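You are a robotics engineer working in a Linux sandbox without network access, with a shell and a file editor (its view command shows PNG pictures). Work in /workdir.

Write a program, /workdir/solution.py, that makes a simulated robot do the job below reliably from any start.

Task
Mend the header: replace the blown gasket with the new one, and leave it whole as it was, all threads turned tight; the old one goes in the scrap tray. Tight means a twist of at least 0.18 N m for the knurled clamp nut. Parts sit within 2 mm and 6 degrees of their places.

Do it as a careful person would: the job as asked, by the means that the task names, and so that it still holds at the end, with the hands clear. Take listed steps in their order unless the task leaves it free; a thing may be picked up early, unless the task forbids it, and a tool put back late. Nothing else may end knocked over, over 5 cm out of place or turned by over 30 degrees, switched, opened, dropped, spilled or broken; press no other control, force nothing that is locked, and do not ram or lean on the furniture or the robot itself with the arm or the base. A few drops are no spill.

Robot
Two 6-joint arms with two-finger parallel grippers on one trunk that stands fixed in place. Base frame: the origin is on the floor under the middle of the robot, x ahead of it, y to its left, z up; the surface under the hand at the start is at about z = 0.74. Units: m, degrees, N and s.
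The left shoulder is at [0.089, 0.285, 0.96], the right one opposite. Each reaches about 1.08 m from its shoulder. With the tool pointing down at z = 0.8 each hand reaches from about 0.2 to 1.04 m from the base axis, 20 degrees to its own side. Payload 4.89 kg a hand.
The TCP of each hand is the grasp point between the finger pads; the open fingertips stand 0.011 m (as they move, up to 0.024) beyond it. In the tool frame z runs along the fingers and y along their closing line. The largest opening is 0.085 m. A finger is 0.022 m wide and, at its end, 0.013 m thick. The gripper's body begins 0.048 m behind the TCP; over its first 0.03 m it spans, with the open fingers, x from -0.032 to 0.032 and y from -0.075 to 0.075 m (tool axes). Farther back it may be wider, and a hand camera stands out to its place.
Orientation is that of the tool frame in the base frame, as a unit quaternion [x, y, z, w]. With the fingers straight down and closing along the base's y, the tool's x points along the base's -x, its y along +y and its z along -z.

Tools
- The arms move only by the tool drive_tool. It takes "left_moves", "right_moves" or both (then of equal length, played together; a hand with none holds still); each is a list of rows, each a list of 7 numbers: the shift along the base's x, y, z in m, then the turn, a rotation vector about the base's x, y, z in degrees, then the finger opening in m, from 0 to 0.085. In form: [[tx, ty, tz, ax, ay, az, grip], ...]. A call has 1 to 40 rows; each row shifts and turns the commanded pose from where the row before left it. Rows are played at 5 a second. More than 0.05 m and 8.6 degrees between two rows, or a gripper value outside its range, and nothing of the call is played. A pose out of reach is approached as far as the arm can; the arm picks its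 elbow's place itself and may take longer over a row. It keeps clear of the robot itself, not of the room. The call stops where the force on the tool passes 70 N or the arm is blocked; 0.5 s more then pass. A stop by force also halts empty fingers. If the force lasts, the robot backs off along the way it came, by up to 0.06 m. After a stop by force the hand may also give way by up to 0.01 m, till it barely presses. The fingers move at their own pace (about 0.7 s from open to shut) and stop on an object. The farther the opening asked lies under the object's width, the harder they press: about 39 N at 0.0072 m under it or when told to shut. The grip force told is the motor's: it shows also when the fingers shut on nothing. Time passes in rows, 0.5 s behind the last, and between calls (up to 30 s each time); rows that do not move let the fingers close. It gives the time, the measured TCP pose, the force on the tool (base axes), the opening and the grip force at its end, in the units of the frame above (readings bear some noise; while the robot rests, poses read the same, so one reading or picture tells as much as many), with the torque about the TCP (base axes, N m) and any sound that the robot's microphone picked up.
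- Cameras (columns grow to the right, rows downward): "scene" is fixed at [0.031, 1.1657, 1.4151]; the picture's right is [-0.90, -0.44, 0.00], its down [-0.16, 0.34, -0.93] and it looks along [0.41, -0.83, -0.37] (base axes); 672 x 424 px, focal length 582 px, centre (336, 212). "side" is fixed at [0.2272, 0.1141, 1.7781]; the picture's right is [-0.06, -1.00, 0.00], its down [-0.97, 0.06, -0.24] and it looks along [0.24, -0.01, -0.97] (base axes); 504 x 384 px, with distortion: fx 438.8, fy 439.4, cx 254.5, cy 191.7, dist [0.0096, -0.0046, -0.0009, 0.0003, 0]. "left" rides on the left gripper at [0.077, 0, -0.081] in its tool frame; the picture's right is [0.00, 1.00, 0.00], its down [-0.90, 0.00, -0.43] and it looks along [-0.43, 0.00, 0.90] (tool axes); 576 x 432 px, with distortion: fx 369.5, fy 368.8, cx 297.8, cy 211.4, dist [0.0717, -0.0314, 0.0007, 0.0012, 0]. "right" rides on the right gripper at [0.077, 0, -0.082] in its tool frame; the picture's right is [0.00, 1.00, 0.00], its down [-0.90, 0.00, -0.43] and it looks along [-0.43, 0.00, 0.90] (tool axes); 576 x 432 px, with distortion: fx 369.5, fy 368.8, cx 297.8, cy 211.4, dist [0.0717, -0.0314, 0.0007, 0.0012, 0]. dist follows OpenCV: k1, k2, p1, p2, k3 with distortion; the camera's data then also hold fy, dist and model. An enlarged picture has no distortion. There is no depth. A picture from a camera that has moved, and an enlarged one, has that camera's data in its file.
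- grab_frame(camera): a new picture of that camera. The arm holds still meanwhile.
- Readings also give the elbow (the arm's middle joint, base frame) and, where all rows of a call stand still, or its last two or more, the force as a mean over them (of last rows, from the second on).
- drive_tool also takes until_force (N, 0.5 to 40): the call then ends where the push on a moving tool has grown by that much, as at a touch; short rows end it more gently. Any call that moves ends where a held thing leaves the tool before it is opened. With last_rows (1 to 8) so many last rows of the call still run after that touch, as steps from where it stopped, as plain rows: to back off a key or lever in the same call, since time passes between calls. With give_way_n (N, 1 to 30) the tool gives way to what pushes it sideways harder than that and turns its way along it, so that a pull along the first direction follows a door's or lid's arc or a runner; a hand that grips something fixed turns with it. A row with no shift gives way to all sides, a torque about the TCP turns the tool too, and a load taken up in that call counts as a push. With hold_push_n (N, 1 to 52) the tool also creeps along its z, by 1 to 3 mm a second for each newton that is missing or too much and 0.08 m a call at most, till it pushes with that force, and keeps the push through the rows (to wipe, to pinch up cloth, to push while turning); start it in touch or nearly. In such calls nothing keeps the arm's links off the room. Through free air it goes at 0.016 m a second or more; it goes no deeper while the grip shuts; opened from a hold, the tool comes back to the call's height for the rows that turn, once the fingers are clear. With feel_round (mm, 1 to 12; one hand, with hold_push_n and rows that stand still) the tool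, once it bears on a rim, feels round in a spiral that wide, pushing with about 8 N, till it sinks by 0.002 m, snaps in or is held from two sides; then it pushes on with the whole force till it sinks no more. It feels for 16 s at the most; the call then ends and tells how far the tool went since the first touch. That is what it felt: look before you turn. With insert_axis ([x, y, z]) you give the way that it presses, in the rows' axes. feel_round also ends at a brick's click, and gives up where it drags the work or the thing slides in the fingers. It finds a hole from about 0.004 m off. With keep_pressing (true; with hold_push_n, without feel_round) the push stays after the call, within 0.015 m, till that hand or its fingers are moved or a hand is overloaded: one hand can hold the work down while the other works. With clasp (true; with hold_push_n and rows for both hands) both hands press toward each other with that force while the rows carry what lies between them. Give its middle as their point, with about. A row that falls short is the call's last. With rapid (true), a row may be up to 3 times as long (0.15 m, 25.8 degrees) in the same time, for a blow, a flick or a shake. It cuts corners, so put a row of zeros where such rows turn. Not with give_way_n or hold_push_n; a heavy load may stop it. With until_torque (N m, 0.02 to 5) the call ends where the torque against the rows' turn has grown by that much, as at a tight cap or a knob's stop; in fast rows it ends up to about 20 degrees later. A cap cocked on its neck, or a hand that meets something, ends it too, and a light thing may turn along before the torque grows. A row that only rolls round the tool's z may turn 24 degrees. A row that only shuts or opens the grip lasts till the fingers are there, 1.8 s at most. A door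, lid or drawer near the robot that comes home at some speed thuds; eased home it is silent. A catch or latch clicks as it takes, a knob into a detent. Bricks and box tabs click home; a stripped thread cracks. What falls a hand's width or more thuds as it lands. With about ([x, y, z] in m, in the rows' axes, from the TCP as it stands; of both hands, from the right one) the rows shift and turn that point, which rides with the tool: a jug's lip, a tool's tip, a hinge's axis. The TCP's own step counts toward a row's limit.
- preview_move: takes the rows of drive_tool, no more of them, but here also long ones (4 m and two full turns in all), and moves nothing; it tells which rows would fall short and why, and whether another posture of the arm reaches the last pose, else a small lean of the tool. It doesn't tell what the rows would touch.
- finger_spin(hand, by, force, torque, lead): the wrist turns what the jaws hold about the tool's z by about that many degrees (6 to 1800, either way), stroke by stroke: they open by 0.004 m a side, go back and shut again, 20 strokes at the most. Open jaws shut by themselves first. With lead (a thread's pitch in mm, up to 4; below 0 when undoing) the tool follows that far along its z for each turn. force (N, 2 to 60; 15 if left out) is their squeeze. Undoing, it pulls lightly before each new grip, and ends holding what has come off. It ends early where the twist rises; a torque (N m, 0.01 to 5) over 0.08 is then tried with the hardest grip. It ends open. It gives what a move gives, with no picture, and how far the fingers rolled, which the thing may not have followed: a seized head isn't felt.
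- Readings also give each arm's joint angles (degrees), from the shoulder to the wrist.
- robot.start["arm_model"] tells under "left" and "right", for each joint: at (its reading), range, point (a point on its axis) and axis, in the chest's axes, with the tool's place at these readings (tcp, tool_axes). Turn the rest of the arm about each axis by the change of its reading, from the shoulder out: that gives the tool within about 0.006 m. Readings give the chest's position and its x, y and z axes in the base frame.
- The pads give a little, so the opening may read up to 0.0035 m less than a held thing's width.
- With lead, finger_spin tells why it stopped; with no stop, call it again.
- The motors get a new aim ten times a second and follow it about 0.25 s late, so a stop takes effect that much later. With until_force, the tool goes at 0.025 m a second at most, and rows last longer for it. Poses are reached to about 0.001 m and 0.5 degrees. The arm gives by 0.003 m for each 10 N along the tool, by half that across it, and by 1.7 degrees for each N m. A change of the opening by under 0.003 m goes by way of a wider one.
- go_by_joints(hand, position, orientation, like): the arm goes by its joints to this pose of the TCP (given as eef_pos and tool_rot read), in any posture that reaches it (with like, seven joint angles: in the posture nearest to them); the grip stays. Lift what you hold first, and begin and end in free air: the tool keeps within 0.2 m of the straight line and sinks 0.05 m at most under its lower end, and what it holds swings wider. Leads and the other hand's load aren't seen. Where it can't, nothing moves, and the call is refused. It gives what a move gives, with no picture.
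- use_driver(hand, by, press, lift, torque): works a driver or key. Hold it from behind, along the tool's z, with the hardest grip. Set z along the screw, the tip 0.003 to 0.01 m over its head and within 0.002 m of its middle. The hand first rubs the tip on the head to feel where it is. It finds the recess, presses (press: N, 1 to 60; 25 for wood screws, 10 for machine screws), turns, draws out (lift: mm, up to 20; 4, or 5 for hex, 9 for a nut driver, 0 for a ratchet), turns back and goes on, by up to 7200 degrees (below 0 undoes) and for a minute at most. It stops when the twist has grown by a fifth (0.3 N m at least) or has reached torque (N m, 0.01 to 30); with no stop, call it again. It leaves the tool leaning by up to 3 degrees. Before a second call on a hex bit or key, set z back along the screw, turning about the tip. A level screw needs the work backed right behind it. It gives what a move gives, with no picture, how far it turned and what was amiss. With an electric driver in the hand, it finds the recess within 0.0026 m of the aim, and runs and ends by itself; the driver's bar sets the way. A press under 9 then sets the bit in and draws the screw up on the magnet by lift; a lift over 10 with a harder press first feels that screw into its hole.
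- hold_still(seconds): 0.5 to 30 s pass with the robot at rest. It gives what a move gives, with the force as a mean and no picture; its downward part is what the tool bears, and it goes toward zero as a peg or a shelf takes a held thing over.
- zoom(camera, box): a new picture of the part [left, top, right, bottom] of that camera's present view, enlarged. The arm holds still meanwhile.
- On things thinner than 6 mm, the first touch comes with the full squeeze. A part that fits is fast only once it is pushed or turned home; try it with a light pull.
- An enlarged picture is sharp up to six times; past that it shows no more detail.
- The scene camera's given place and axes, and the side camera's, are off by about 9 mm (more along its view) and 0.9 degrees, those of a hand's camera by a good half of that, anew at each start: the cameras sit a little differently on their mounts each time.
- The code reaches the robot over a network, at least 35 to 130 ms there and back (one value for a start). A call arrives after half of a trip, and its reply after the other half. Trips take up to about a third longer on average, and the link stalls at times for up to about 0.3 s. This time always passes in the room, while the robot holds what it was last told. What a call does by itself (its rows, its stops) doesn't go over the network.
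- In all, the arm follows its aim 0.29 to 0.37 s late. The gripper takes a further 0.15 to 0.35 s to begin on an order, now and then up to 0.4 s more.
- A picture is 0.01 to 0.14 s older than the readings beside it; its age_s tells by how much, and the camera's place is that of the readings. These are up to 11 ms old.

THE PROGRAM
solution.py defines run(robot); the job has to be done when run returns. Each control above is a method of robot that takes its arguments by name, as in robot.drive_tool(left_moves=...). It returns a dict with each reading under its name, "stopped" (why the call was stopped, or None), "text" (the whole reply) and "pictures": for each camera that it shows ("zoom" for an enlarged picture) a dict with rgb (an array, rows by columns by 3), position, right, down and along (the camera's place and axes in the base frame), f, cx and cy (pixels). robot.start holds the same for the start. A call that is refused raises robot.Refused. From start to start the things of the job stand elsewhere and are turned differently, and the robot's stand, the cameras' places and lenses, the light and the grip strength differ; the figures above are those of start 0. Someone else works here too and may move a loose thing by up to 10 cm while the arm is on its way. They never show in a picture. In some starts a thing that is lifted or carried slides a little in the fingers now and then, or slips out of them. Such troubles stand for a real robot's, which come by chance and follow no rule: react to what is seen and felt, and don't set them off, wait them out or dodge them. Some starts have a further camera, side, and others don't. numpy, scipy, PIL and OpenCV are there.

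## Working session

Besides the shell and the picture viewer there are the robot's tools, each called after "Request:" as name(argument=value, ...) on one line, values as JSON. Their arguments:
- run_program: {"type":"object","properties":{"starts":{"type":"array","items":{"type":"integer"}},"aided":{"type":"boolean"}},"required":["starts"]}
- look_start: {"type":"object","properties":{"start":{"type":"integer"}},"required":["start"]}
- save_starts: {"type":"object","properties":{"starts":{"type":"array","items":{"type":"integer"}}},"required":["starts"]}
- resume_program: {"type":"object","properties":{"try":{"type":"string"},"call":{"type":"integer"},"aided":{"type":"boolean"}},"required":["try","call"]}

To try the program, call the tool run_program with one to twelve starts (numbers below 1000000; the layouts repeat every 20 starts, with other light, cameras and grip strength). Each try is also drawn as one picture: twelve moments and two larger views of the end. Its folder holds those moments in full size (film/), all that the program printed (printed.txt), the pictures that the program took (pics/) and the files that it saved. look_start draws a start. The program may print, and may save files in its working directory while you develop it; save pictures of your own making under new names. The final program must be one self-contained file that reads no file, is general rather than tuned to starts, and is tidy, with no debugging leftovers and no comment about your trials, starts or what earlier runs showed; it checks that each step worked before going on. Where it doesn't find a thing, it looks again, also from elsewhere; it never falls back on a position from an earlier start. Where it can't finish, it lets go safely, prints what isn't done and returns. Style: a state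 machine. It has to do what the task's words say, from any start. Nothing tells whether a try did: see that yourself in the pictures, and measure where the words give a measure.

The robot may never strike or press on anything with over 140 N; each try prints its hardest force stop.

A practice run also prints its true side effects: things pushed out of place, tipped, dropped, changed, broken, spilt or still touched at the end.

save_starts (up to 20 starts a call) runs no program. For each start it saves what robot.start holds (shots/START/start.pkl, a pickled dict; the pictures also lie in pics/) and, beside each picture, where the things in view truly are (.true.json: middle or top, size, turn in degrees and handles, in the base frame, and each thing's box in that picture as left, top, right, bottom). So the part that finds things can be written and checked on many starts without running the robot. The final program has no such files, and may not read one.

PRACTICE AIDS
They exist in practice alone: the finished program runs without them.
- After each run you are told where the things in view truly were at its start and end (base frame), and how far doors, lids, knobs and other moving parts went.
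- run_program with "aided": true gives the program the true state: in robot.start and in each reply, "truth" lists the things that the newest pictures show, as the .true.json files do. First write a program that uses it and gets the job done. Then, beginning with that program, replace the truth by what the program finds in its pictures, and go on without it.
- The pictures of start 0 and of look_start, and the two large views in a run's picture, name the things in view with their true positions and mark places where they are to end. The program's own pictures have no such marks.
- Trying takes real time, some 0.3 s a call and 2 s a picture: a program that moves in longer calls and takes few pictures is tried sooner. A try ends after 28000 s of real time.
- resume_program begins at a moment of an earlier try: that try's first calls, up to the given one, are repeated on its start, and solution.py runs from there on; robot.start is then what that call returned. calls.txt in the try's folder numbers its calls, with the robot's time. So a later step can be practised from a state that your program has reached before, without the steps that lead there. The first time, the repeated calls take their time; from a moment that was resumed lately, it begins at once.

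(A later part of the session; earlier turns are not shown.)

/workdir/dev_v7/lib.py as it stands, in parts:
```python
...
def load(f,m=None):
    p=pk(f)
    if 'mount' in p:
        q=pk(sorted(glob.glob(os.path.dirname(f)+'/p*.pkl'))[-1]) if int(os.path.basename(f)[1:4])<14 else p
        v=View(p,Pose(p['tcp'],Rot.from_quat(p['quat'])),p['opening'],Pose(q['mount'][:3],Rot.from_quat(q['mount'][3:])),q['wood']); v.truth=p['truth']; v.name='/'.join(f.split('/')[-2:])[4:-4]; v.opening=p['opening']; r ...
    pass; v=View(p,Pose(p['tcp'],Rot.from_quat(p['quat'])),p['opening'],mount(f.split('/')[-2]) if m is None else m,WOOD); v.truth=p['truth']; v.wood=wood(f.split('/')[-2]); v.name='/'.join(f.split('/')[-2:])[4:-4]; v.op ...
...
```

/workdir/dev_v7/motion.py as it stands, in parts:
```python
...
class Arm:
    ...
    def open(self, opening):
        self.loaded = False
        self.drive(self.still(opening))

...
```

View /workdir/runs/055_start123/film.png

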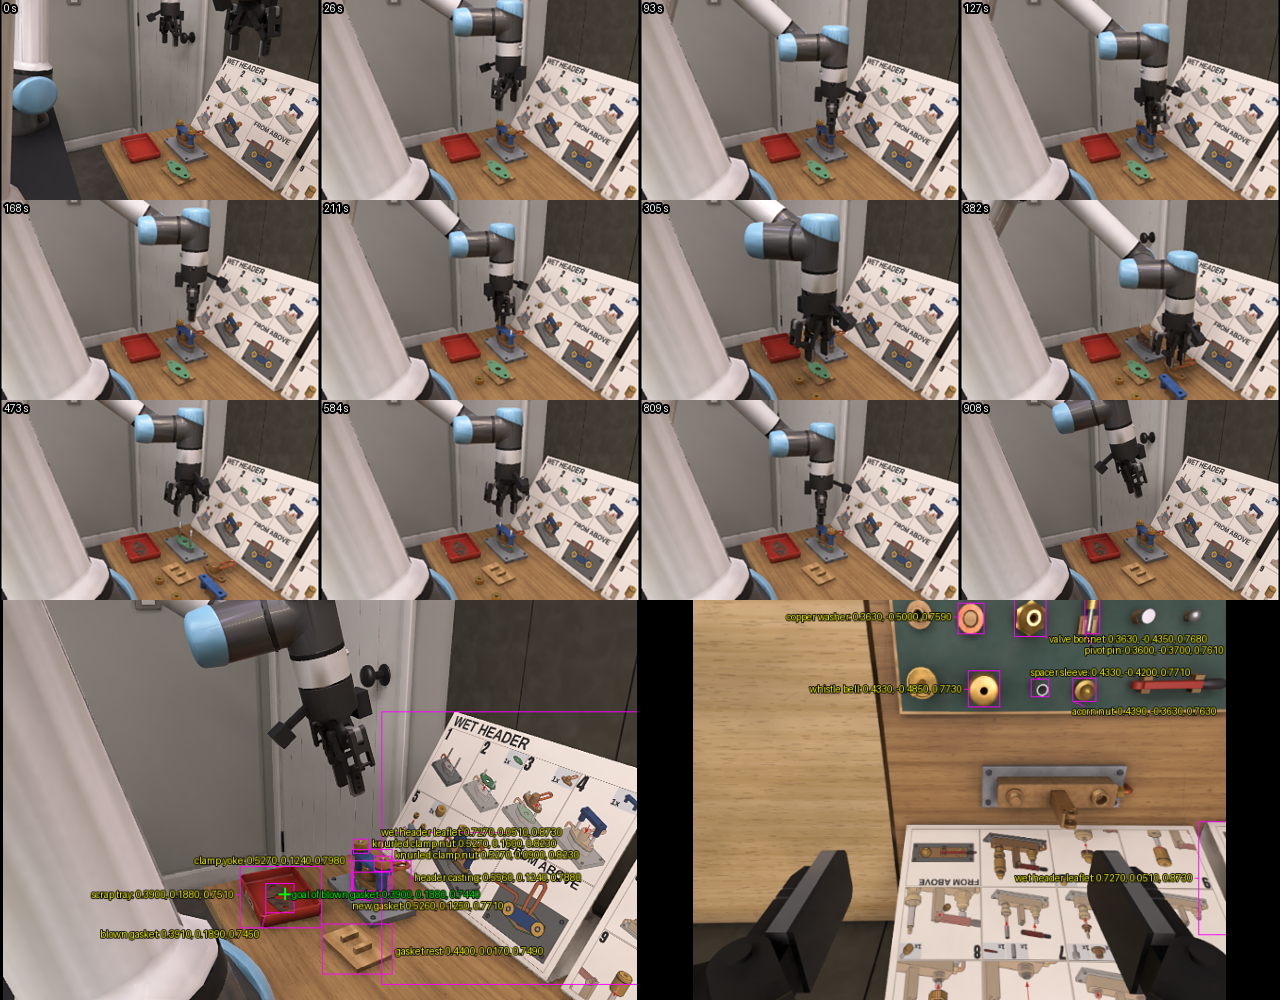

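View /workdir/runs/055_start121/film.png

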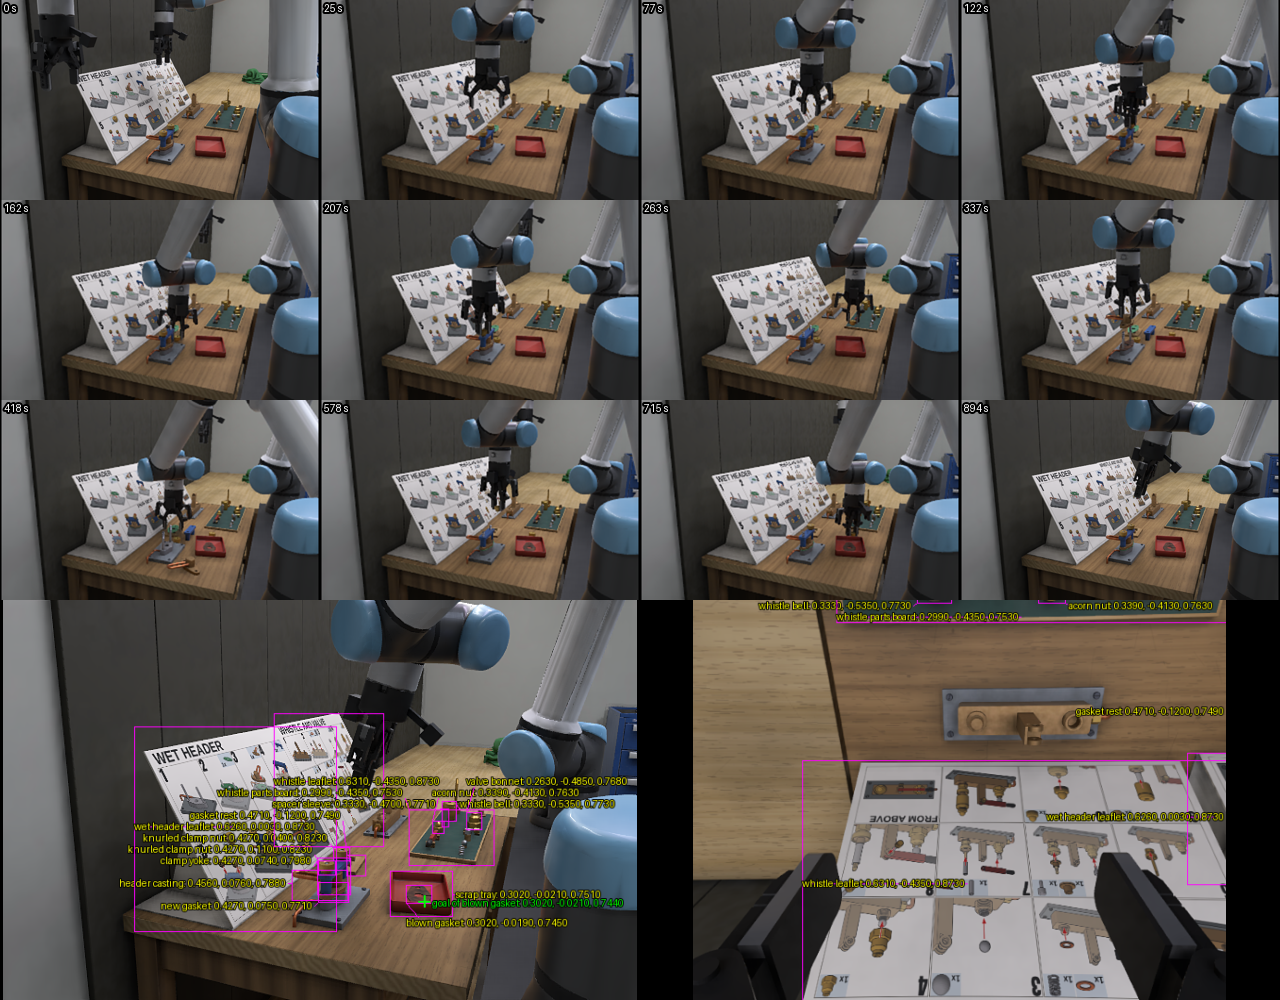

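```bash
cd /workdir/dev; cat > t45.py <<'EOF'
import json,glob,numpy as np
for f in sorted(glob.glob('../runs/04[08]_*/log.json')+glob.glob('../runs/05[34]_*/log.json')):
    L=json.load(open(f)); last={}; out={}
    for e in L:
        for n,c,yaw,tilt in e['truth']:
            if n.startswith('knurled') and c[2]>0.815 and e['state'] in('screw_down','finish','find'):
                k=round(c[1],2)
                if e['state']=='screw_down' and c[2]>0.826 and k not in out and abs(e['pos'][1]-c[1])<0.005: out[k]=[yaw,c[2]]
                last[k]=(yaw,c[2])
    print(f[8:19],[(int(v[0]),v[1],int(last[k][0]),last[k][1],int((last[k][0]-v[0])%180)) for k,v in out.items()])
EOF
python3 t45.py; cd ../runs/055_start121; awk '{print $1,$2,$4}' calls.txt | sed -n '195,275p' | grep -n "grab" | tr '\n' ';'; ls pics/*.png | wc -l
```

```text
040_start71 [(86, 0.83, 40, 0.823, 134), (105, 0.83, 78, 0.823, 153)]
040_start74 [(85, 0.83, 53, 0.823, 148), (56, 0.83, 32, 0.823, 156)]
040_start75 [(34, 0.83, 2, 0.823, 148), (162, 0.83, 127, 0.823, 145)]
040_start76 [(54, 0.83, 22, 0.823, 148), (55, 0.83, 23, 0.823, 148)]
040_start77 [(-135, 0.83, -168, 0.823, 147), (49, 0.83, 18, 0.823, 149)]
040_start78 []
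040_start79 [(54, 0.83, 21, 0.823, 147), (71, 0.83, 43, 0.823, 152)]
040_start80 [(53, 0.83, 24, 0.823, 151), (26, 0.83, -2, 0.823, 152)]
040_start81 [(-138, 0.83, 173, 0.823, 131), (57, 0.83, 24, 0.823, 147)]
040_start82 []
040_start83 [(-31, 0.83, -63, 0.823, 148), (58, 0.83, 27, 0.823, 149)]
040_start84 [(120, 0.83, 90, 0.823, 150), (-53, 0.83, -83, 0.823, 150)]
048_start85 [(-34, 0.83, -64, 0.823, 150), (81, 0.83, 54, 0.823, 153)]
048_start86 []
048_start87 [(98, 0.83, 65, 0.823, 147), (51, 0.83, 24, 0.823, 153)]
048_start88 [(-46, 0.83, -75, 0.823, 151), (49, 0.83, 16, 0.823, 147)]
048_start89 [(-5, 0.83, -38, 0.823, 147), (74, 0.83, 43, 0.823, 149)]
048_start90 [(61, 0.83, 28, 0.823, 147), (53, 0.83, 23, 0.823, 150)]
048_start91 [(28, 0.83, -6, 0.823, 146), (85, 0.83, 54, 0.823, 149)]
048_start92 []
048_start93 [(88, 0.83, 57, 0.823, 149), (87, 0.83, 56, 0.823, 149)]
048_start94 []
048_start95 []
048_start98 [(26, 0.83, -5, 0.823, 149), (25, 0.83, -8, 0.823, 147)]
053_start92 [(56, 0.83, 26, 0.823, 150), (57, 0.83, 31, 0.823, 154)]
054_start95 [(56, 0.83, 24, 0.823, 148), (83, 0.83, 57, 0.823, 154)]
1:195 368.1 grab_frame;5:199 371.2 grab_frame;13:207 382.7 grab_frame;17:211 390.4 grab_frame;20:214 393.5 grab_frame;23:217 396.4 grab_frame;36:230 409.8 grab_frame;40:234 412.7 grab_frame;46:240 418.6 grab_frame;50:244 426.5 grab_frame;53:247 430.1 grab_frame;59:253 434.8 grab_frame;62:256 437.0 grab_frame;67:261 443.4 grab_frame;71:265 446.5 grab_frame;75:269 449.9 grab_frame;81
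```

```bash
cd /workdir/runs/055_start121; python3 - <<'EOF'
import glob,cv2,numpy as np,json
F=sorted(f for f in glob.glob('pics/*_left.png'))
G=[l.split() for l in open('calls.txt') if 'grab_frame' in l]
F=F[len(F)-len(G):]
sel=[(g,f) for g,f in zip(G,F) if 440<float(g[1])<545]
ims=[]
for g,f in sel[:16]:
    im=cv2.resize(cv2.imread(f),None,fx=0.7,fy=0.7,interpolation=cv2.INTER_AREA); cv2.putText(im,'#%s %ss'%(g[0],g[1]),(4,16),0,0.55,(0,255,255),2); ims.append(im)
while len(ims)%4: ims.append(ims[0]*0)
cv2.imwrite('/workdir/pics/m.png',np.vstack([np.hstack(ims[i:i+4]) for i in range(0,len(ims),4)]))
print(len(F),len(G))
EOF
awk '$2>440 && $2<520{printf "%s %s %s; ",$1,$2,substr($4,1,4)}' calls.txt
```

```text
77 77
258 440.9 driv; 259 442.4 driv; 260 443.3 driv; 261 443.4 grab; 262 444.7 prev; 263 444.9 prev; 264 446.4 driv; 265 446.5 grab; 266 447.3 prev; 267 447.4 prev; 268 449.8 driv; 269 449.9 grab; 270 450.6 prev; 271 450.7 prev; 272 452.3 driv; 273 455.2 driv; 274 456.1 driv; 275 457.1 driv; 276 457.2 grab; 277 458.7 driv; 278 463.6 driv; 279 464.5 driv; 280 464.6 grab; 281 477.7 prev; 282 480.2 driv; 283 480.3 grab; 284 481.0 prev; 285 481.9 driv; 286 482.8 driv; 287 483.8 driv; 288 483.9 grab; 289 484.8 prev; 290 486.7 driv; 291 486.8 grab; 292 491.3 driv; 293 492.6 driv; 294 494.4 driv; 295 494.6 prev; 296 496.0 driv; 297 496.0 grab; 298 514.0 prev; 299 514.1 prev; 300 516.6 driv; 301 516.7 grab; 302 518.2 prev; 303 518.4 prev; 304 519.9 driv; 
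```

View /workdir/pics/m.png

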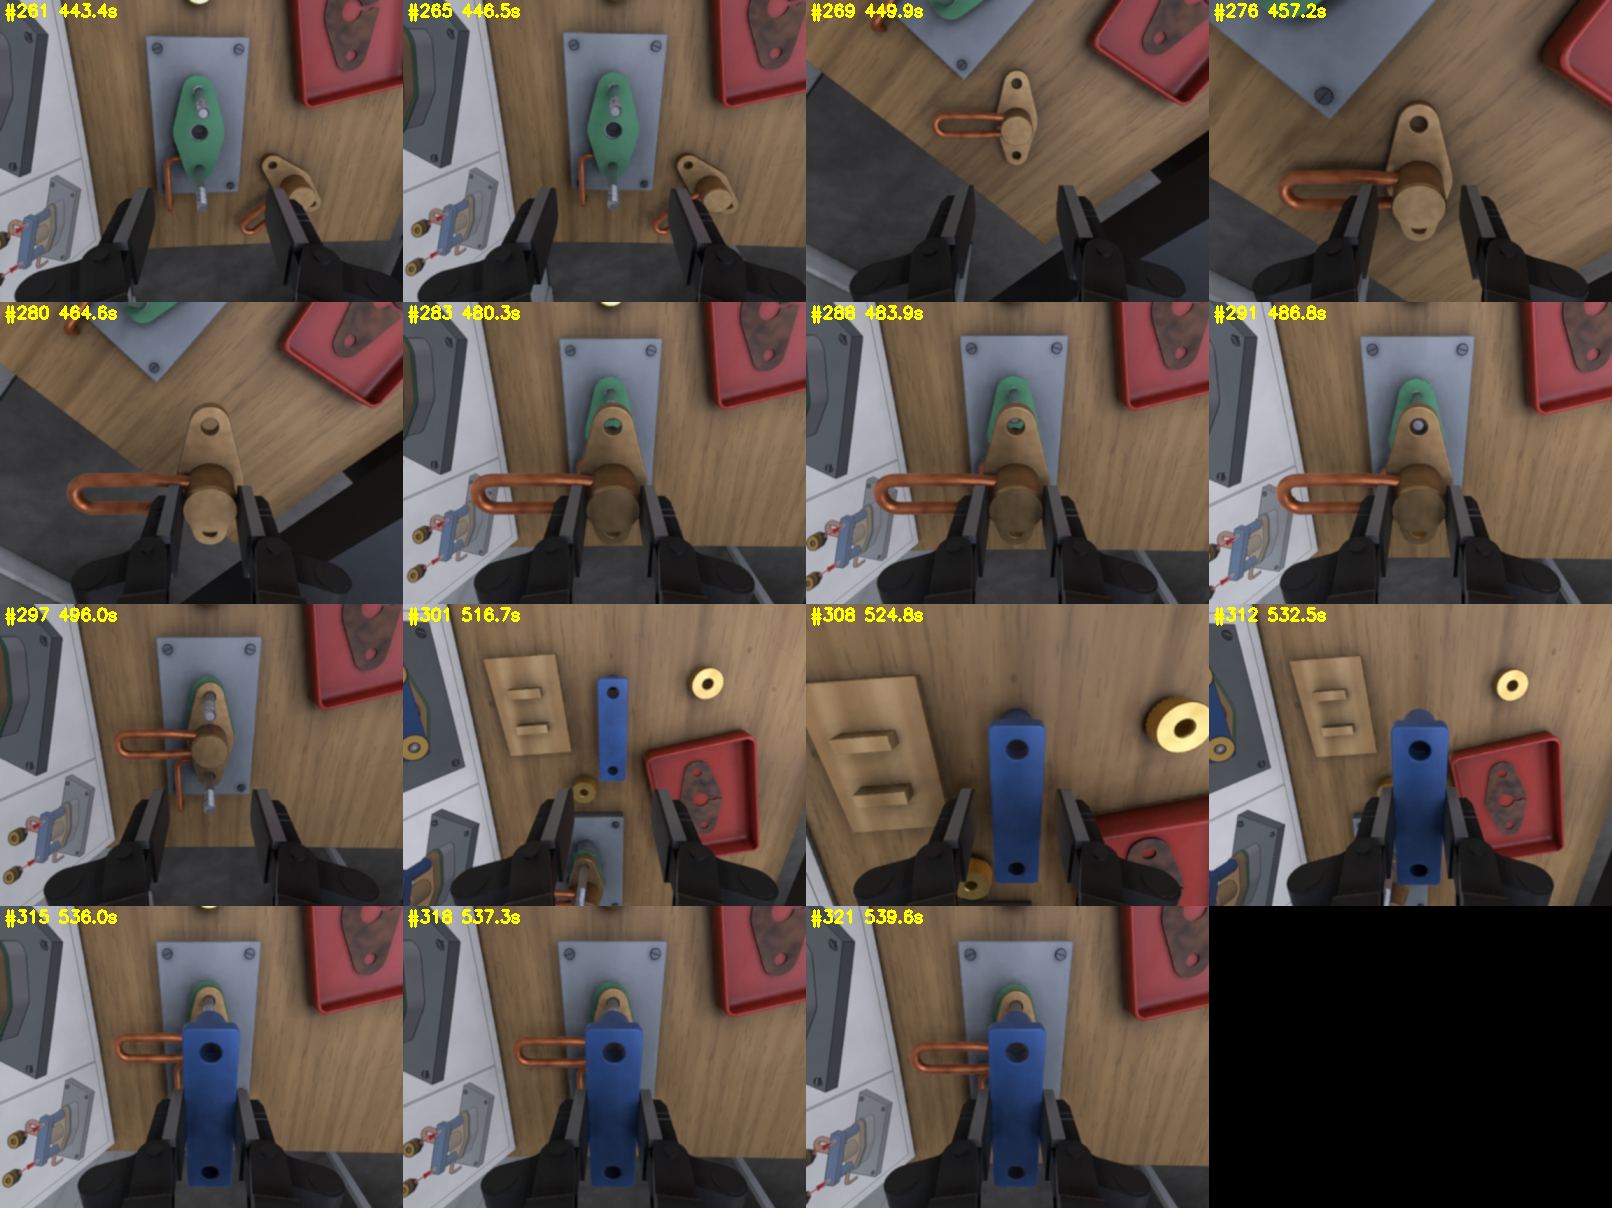

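```bash
cd /workdir/runs/055_start121; python3 - <<'EOF'
import glob,cv2,numpy as np,json
F=sorted(f for f in glob.glob('pics/*_left.png'))
G=[l.split() for l in open('calls.txt') if 'grab_frame' in l]
sel=[(g,f) for g,f in zip(G,F) if 412<float(g[1])<445]
ims=[]
for g,f in sel[:8]:
    im=cv2.resize(cv2.imread(f),None,fx=0.7,fy=0.7,interpolation=cv2.INTER_AREA); cv2.putText(im,'#%s %ss z%.3f'%(g[0],g[1],json.load(open(f[:-3]+'json'))['position'][2]),(4,16),0,0.55,(0,255,255),2); ims.append(im)
while len(ims)%4: ims.append(ims[0]*0)
cv2.imwrite('/workdir/pics/m.png',np.vstack([np.hstack(ims[i:i+4]) for i in range(0,len(ims),4)]))
EOF
awk '$2>410 && $2<445{printf "%s %s %s; ",$1,$2,substr($4,1,4)}' calls.txt; cd /workdir/runs; grep -l "RECOVER new gasket\|RECOVER old gasket" */trace.txt | while read f; do grep -c DROP $f | tr '\n' ' '; echo $f $(grep -B2 "RECOVER ... gasket" $f | head -3 | cut -c1-70 | tr '\n' '|'); done
```

```text
232 410.1 prev; 233 412.7 driv; 234 412.7 grab; 235 413.1 prev; 236 413.2 prev; 237 414.8 driv; 238 417.6 driv; 239 418.5 driv; 240 418.6 grab; 241 420.1 driv; 242 425.4 driv; 243 426.4 driv; 244 426.5 grab; 245 426.7 prev; 246 430.1 driv; 247 430.1 grab; 248 430.4 prev; 249 431.9 driv; 250 432.8 driv; 251 433.8 driv; 252 434.7 driv; 253 434.8 grab; 254 435.0 prev; 255 436.9 driv; 256 437.0 grab; 257 438.2 driv; 258 440.9 driv; 259 442.4 driv; 260 443.3 driv; 261 443.4 grab; 262 444.7 prev; 263 444.9 prev; 3 023_start26/trace.txt 681 #207 PUT_ON new gasket the header at [561.6 -13. 873.5] yaw -96.7|685 #209 DROP new gasket|689 #212 RECOVER new gasket the header at [561.6 -13. 873.5] yaw -96.|
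2 024_start28/trace.txt 442 #183 PUT_ON new gasket the header at [ 566.1 -106.7 872.6] yaw -9|445 #185 DROP new gasket [ 0.543 -0.003 0.89 ]|445 #185 RECOVER new gasket the header at [ 566.1 -106.7 872.6] yaw -|
2 024_start29/trace.txt 380 #151 SCRAP old gasket the tray at [428. 73.8 873.7] yaw -89.3 ti|384 #153 DROP old gasket [ 0.288 -0.007 0.89 ]|384 #153 RECOVER old gasket the tray at [428. 73.8 873.7] yaw -89.3 |
4 024_start37/trace.txt 560 #218 LIFT new gasket the header at [513.9 -87.4 757. ] yaw -79.7 t|567 #220 DROP new gasket [ 0.515 -0.087 0.882]|567 #220 RECOVER new gasket the header at [513.9 -87.4 757. ] yaw -79.|
4 025_start18/trace.txt 641 #273 PUT_ON new gasket the header at [439.5 23.4 871.2] yaw -100.|644 #275 DROP new gasket [0.426 0.176 0.89 ]|644 #275 RECOVER new gasket the header at [439.5 23.4 871.2] yaw -100|
3 025_start27/trace.txt 575 #215 LIFT old gasket the tray at [526.7 25.1 769.5] yaw -90.3 til|579 #217 DROP old gasket [0.527 0.025 0.834]|579 #217 RECOVER old gasket the tray at [526.7 25.1 769.5] yaw -90.3 |
2 025_start28/trace.txt 575 #200 SCRAP old gasket the tray at [525.9 74. 875.2] yaw -89.6 ti|578 #202 DROP old gasket [ 0.464 -0.009 0.889]|578 #202 RECOVER old gasket the tray at [525.9 74. 875.2] yaw -89.6 |
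3 025_start29/trace.txt 442 #193 PUT_ON new gasket the header at [ 398.9 -133.9 874. ] yaw -8|445 #195 DROP new gasket [ 0.417 -0.004 0.889]|445 #195 RECOVER new gasket the header at [ 398.9 -133.9 874. ] yaw -|
2 025_start30/trace.txt 363 #140 LIFT old gasket the tray at [526.6 175.1 768.4] yaw -90.5 til|366 #142 DROP old gasket [0.526 0.175 0.832]|366 #142 RECOVER old gasket the tray at [526.6 175.1 768.4] yaw -90.5 |
3 025_start31/trace.txt 571 #215 SCRAP old gasket the tray at [426.3 74.6 875.7] yaw -89.7 ti|575 #217 DROP old gasket [ 0.356 -0.028 0.89 ]|575 #217 RECOVER old gasket the tray at [426.3 74.6 875.7] yaw -89.7 |
2 029_start50/trace.txt 478 #258 SCRAP old gasket the tray at [527.4 176. 869.4] yaw -90.5 ti|481 #261 DROP old gasket [0.452 0.089 0.891]|481 #261 RECOVER old gasket the tray at [527.4 176. 869.4] yaw -90.5 |
3 029_start51/trace.txt 579 #323 LIFT new gasket the header at [449.4 -90.9 757.7] yaw -95.1 t|585 #325 DROP new gasket [ 0.45 -0.092 0.875]|585 #325 RECOVER new gasket the header at [449.4 -90.9 757.7] yaw -95.|
3 029_start54/trace.txt 479 #271 LIFT new gasket the header at [505.1 -76.3 759.5] yaw -86.2 t|484 #273 DROP new gasket [ 0.504 -0.077 0.874]|484 #273 RECOVER new gasket the header at [505.1 -76.3 759.5] yaw -86.|
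0 048_start86/trace.txt 403 #233 SCRAP old gasket the tray at [577.1 173.1 870.9] yaw -89.7 ti|405 #235 stop [0.5289, 0.1266, 0.8911] [-0.6, 0.6, -0.1] [0.0, 0.03,|405 #235 RECOVER old gasket the tray at [577.1 173.1 870.9] yaw -89.7 |
```

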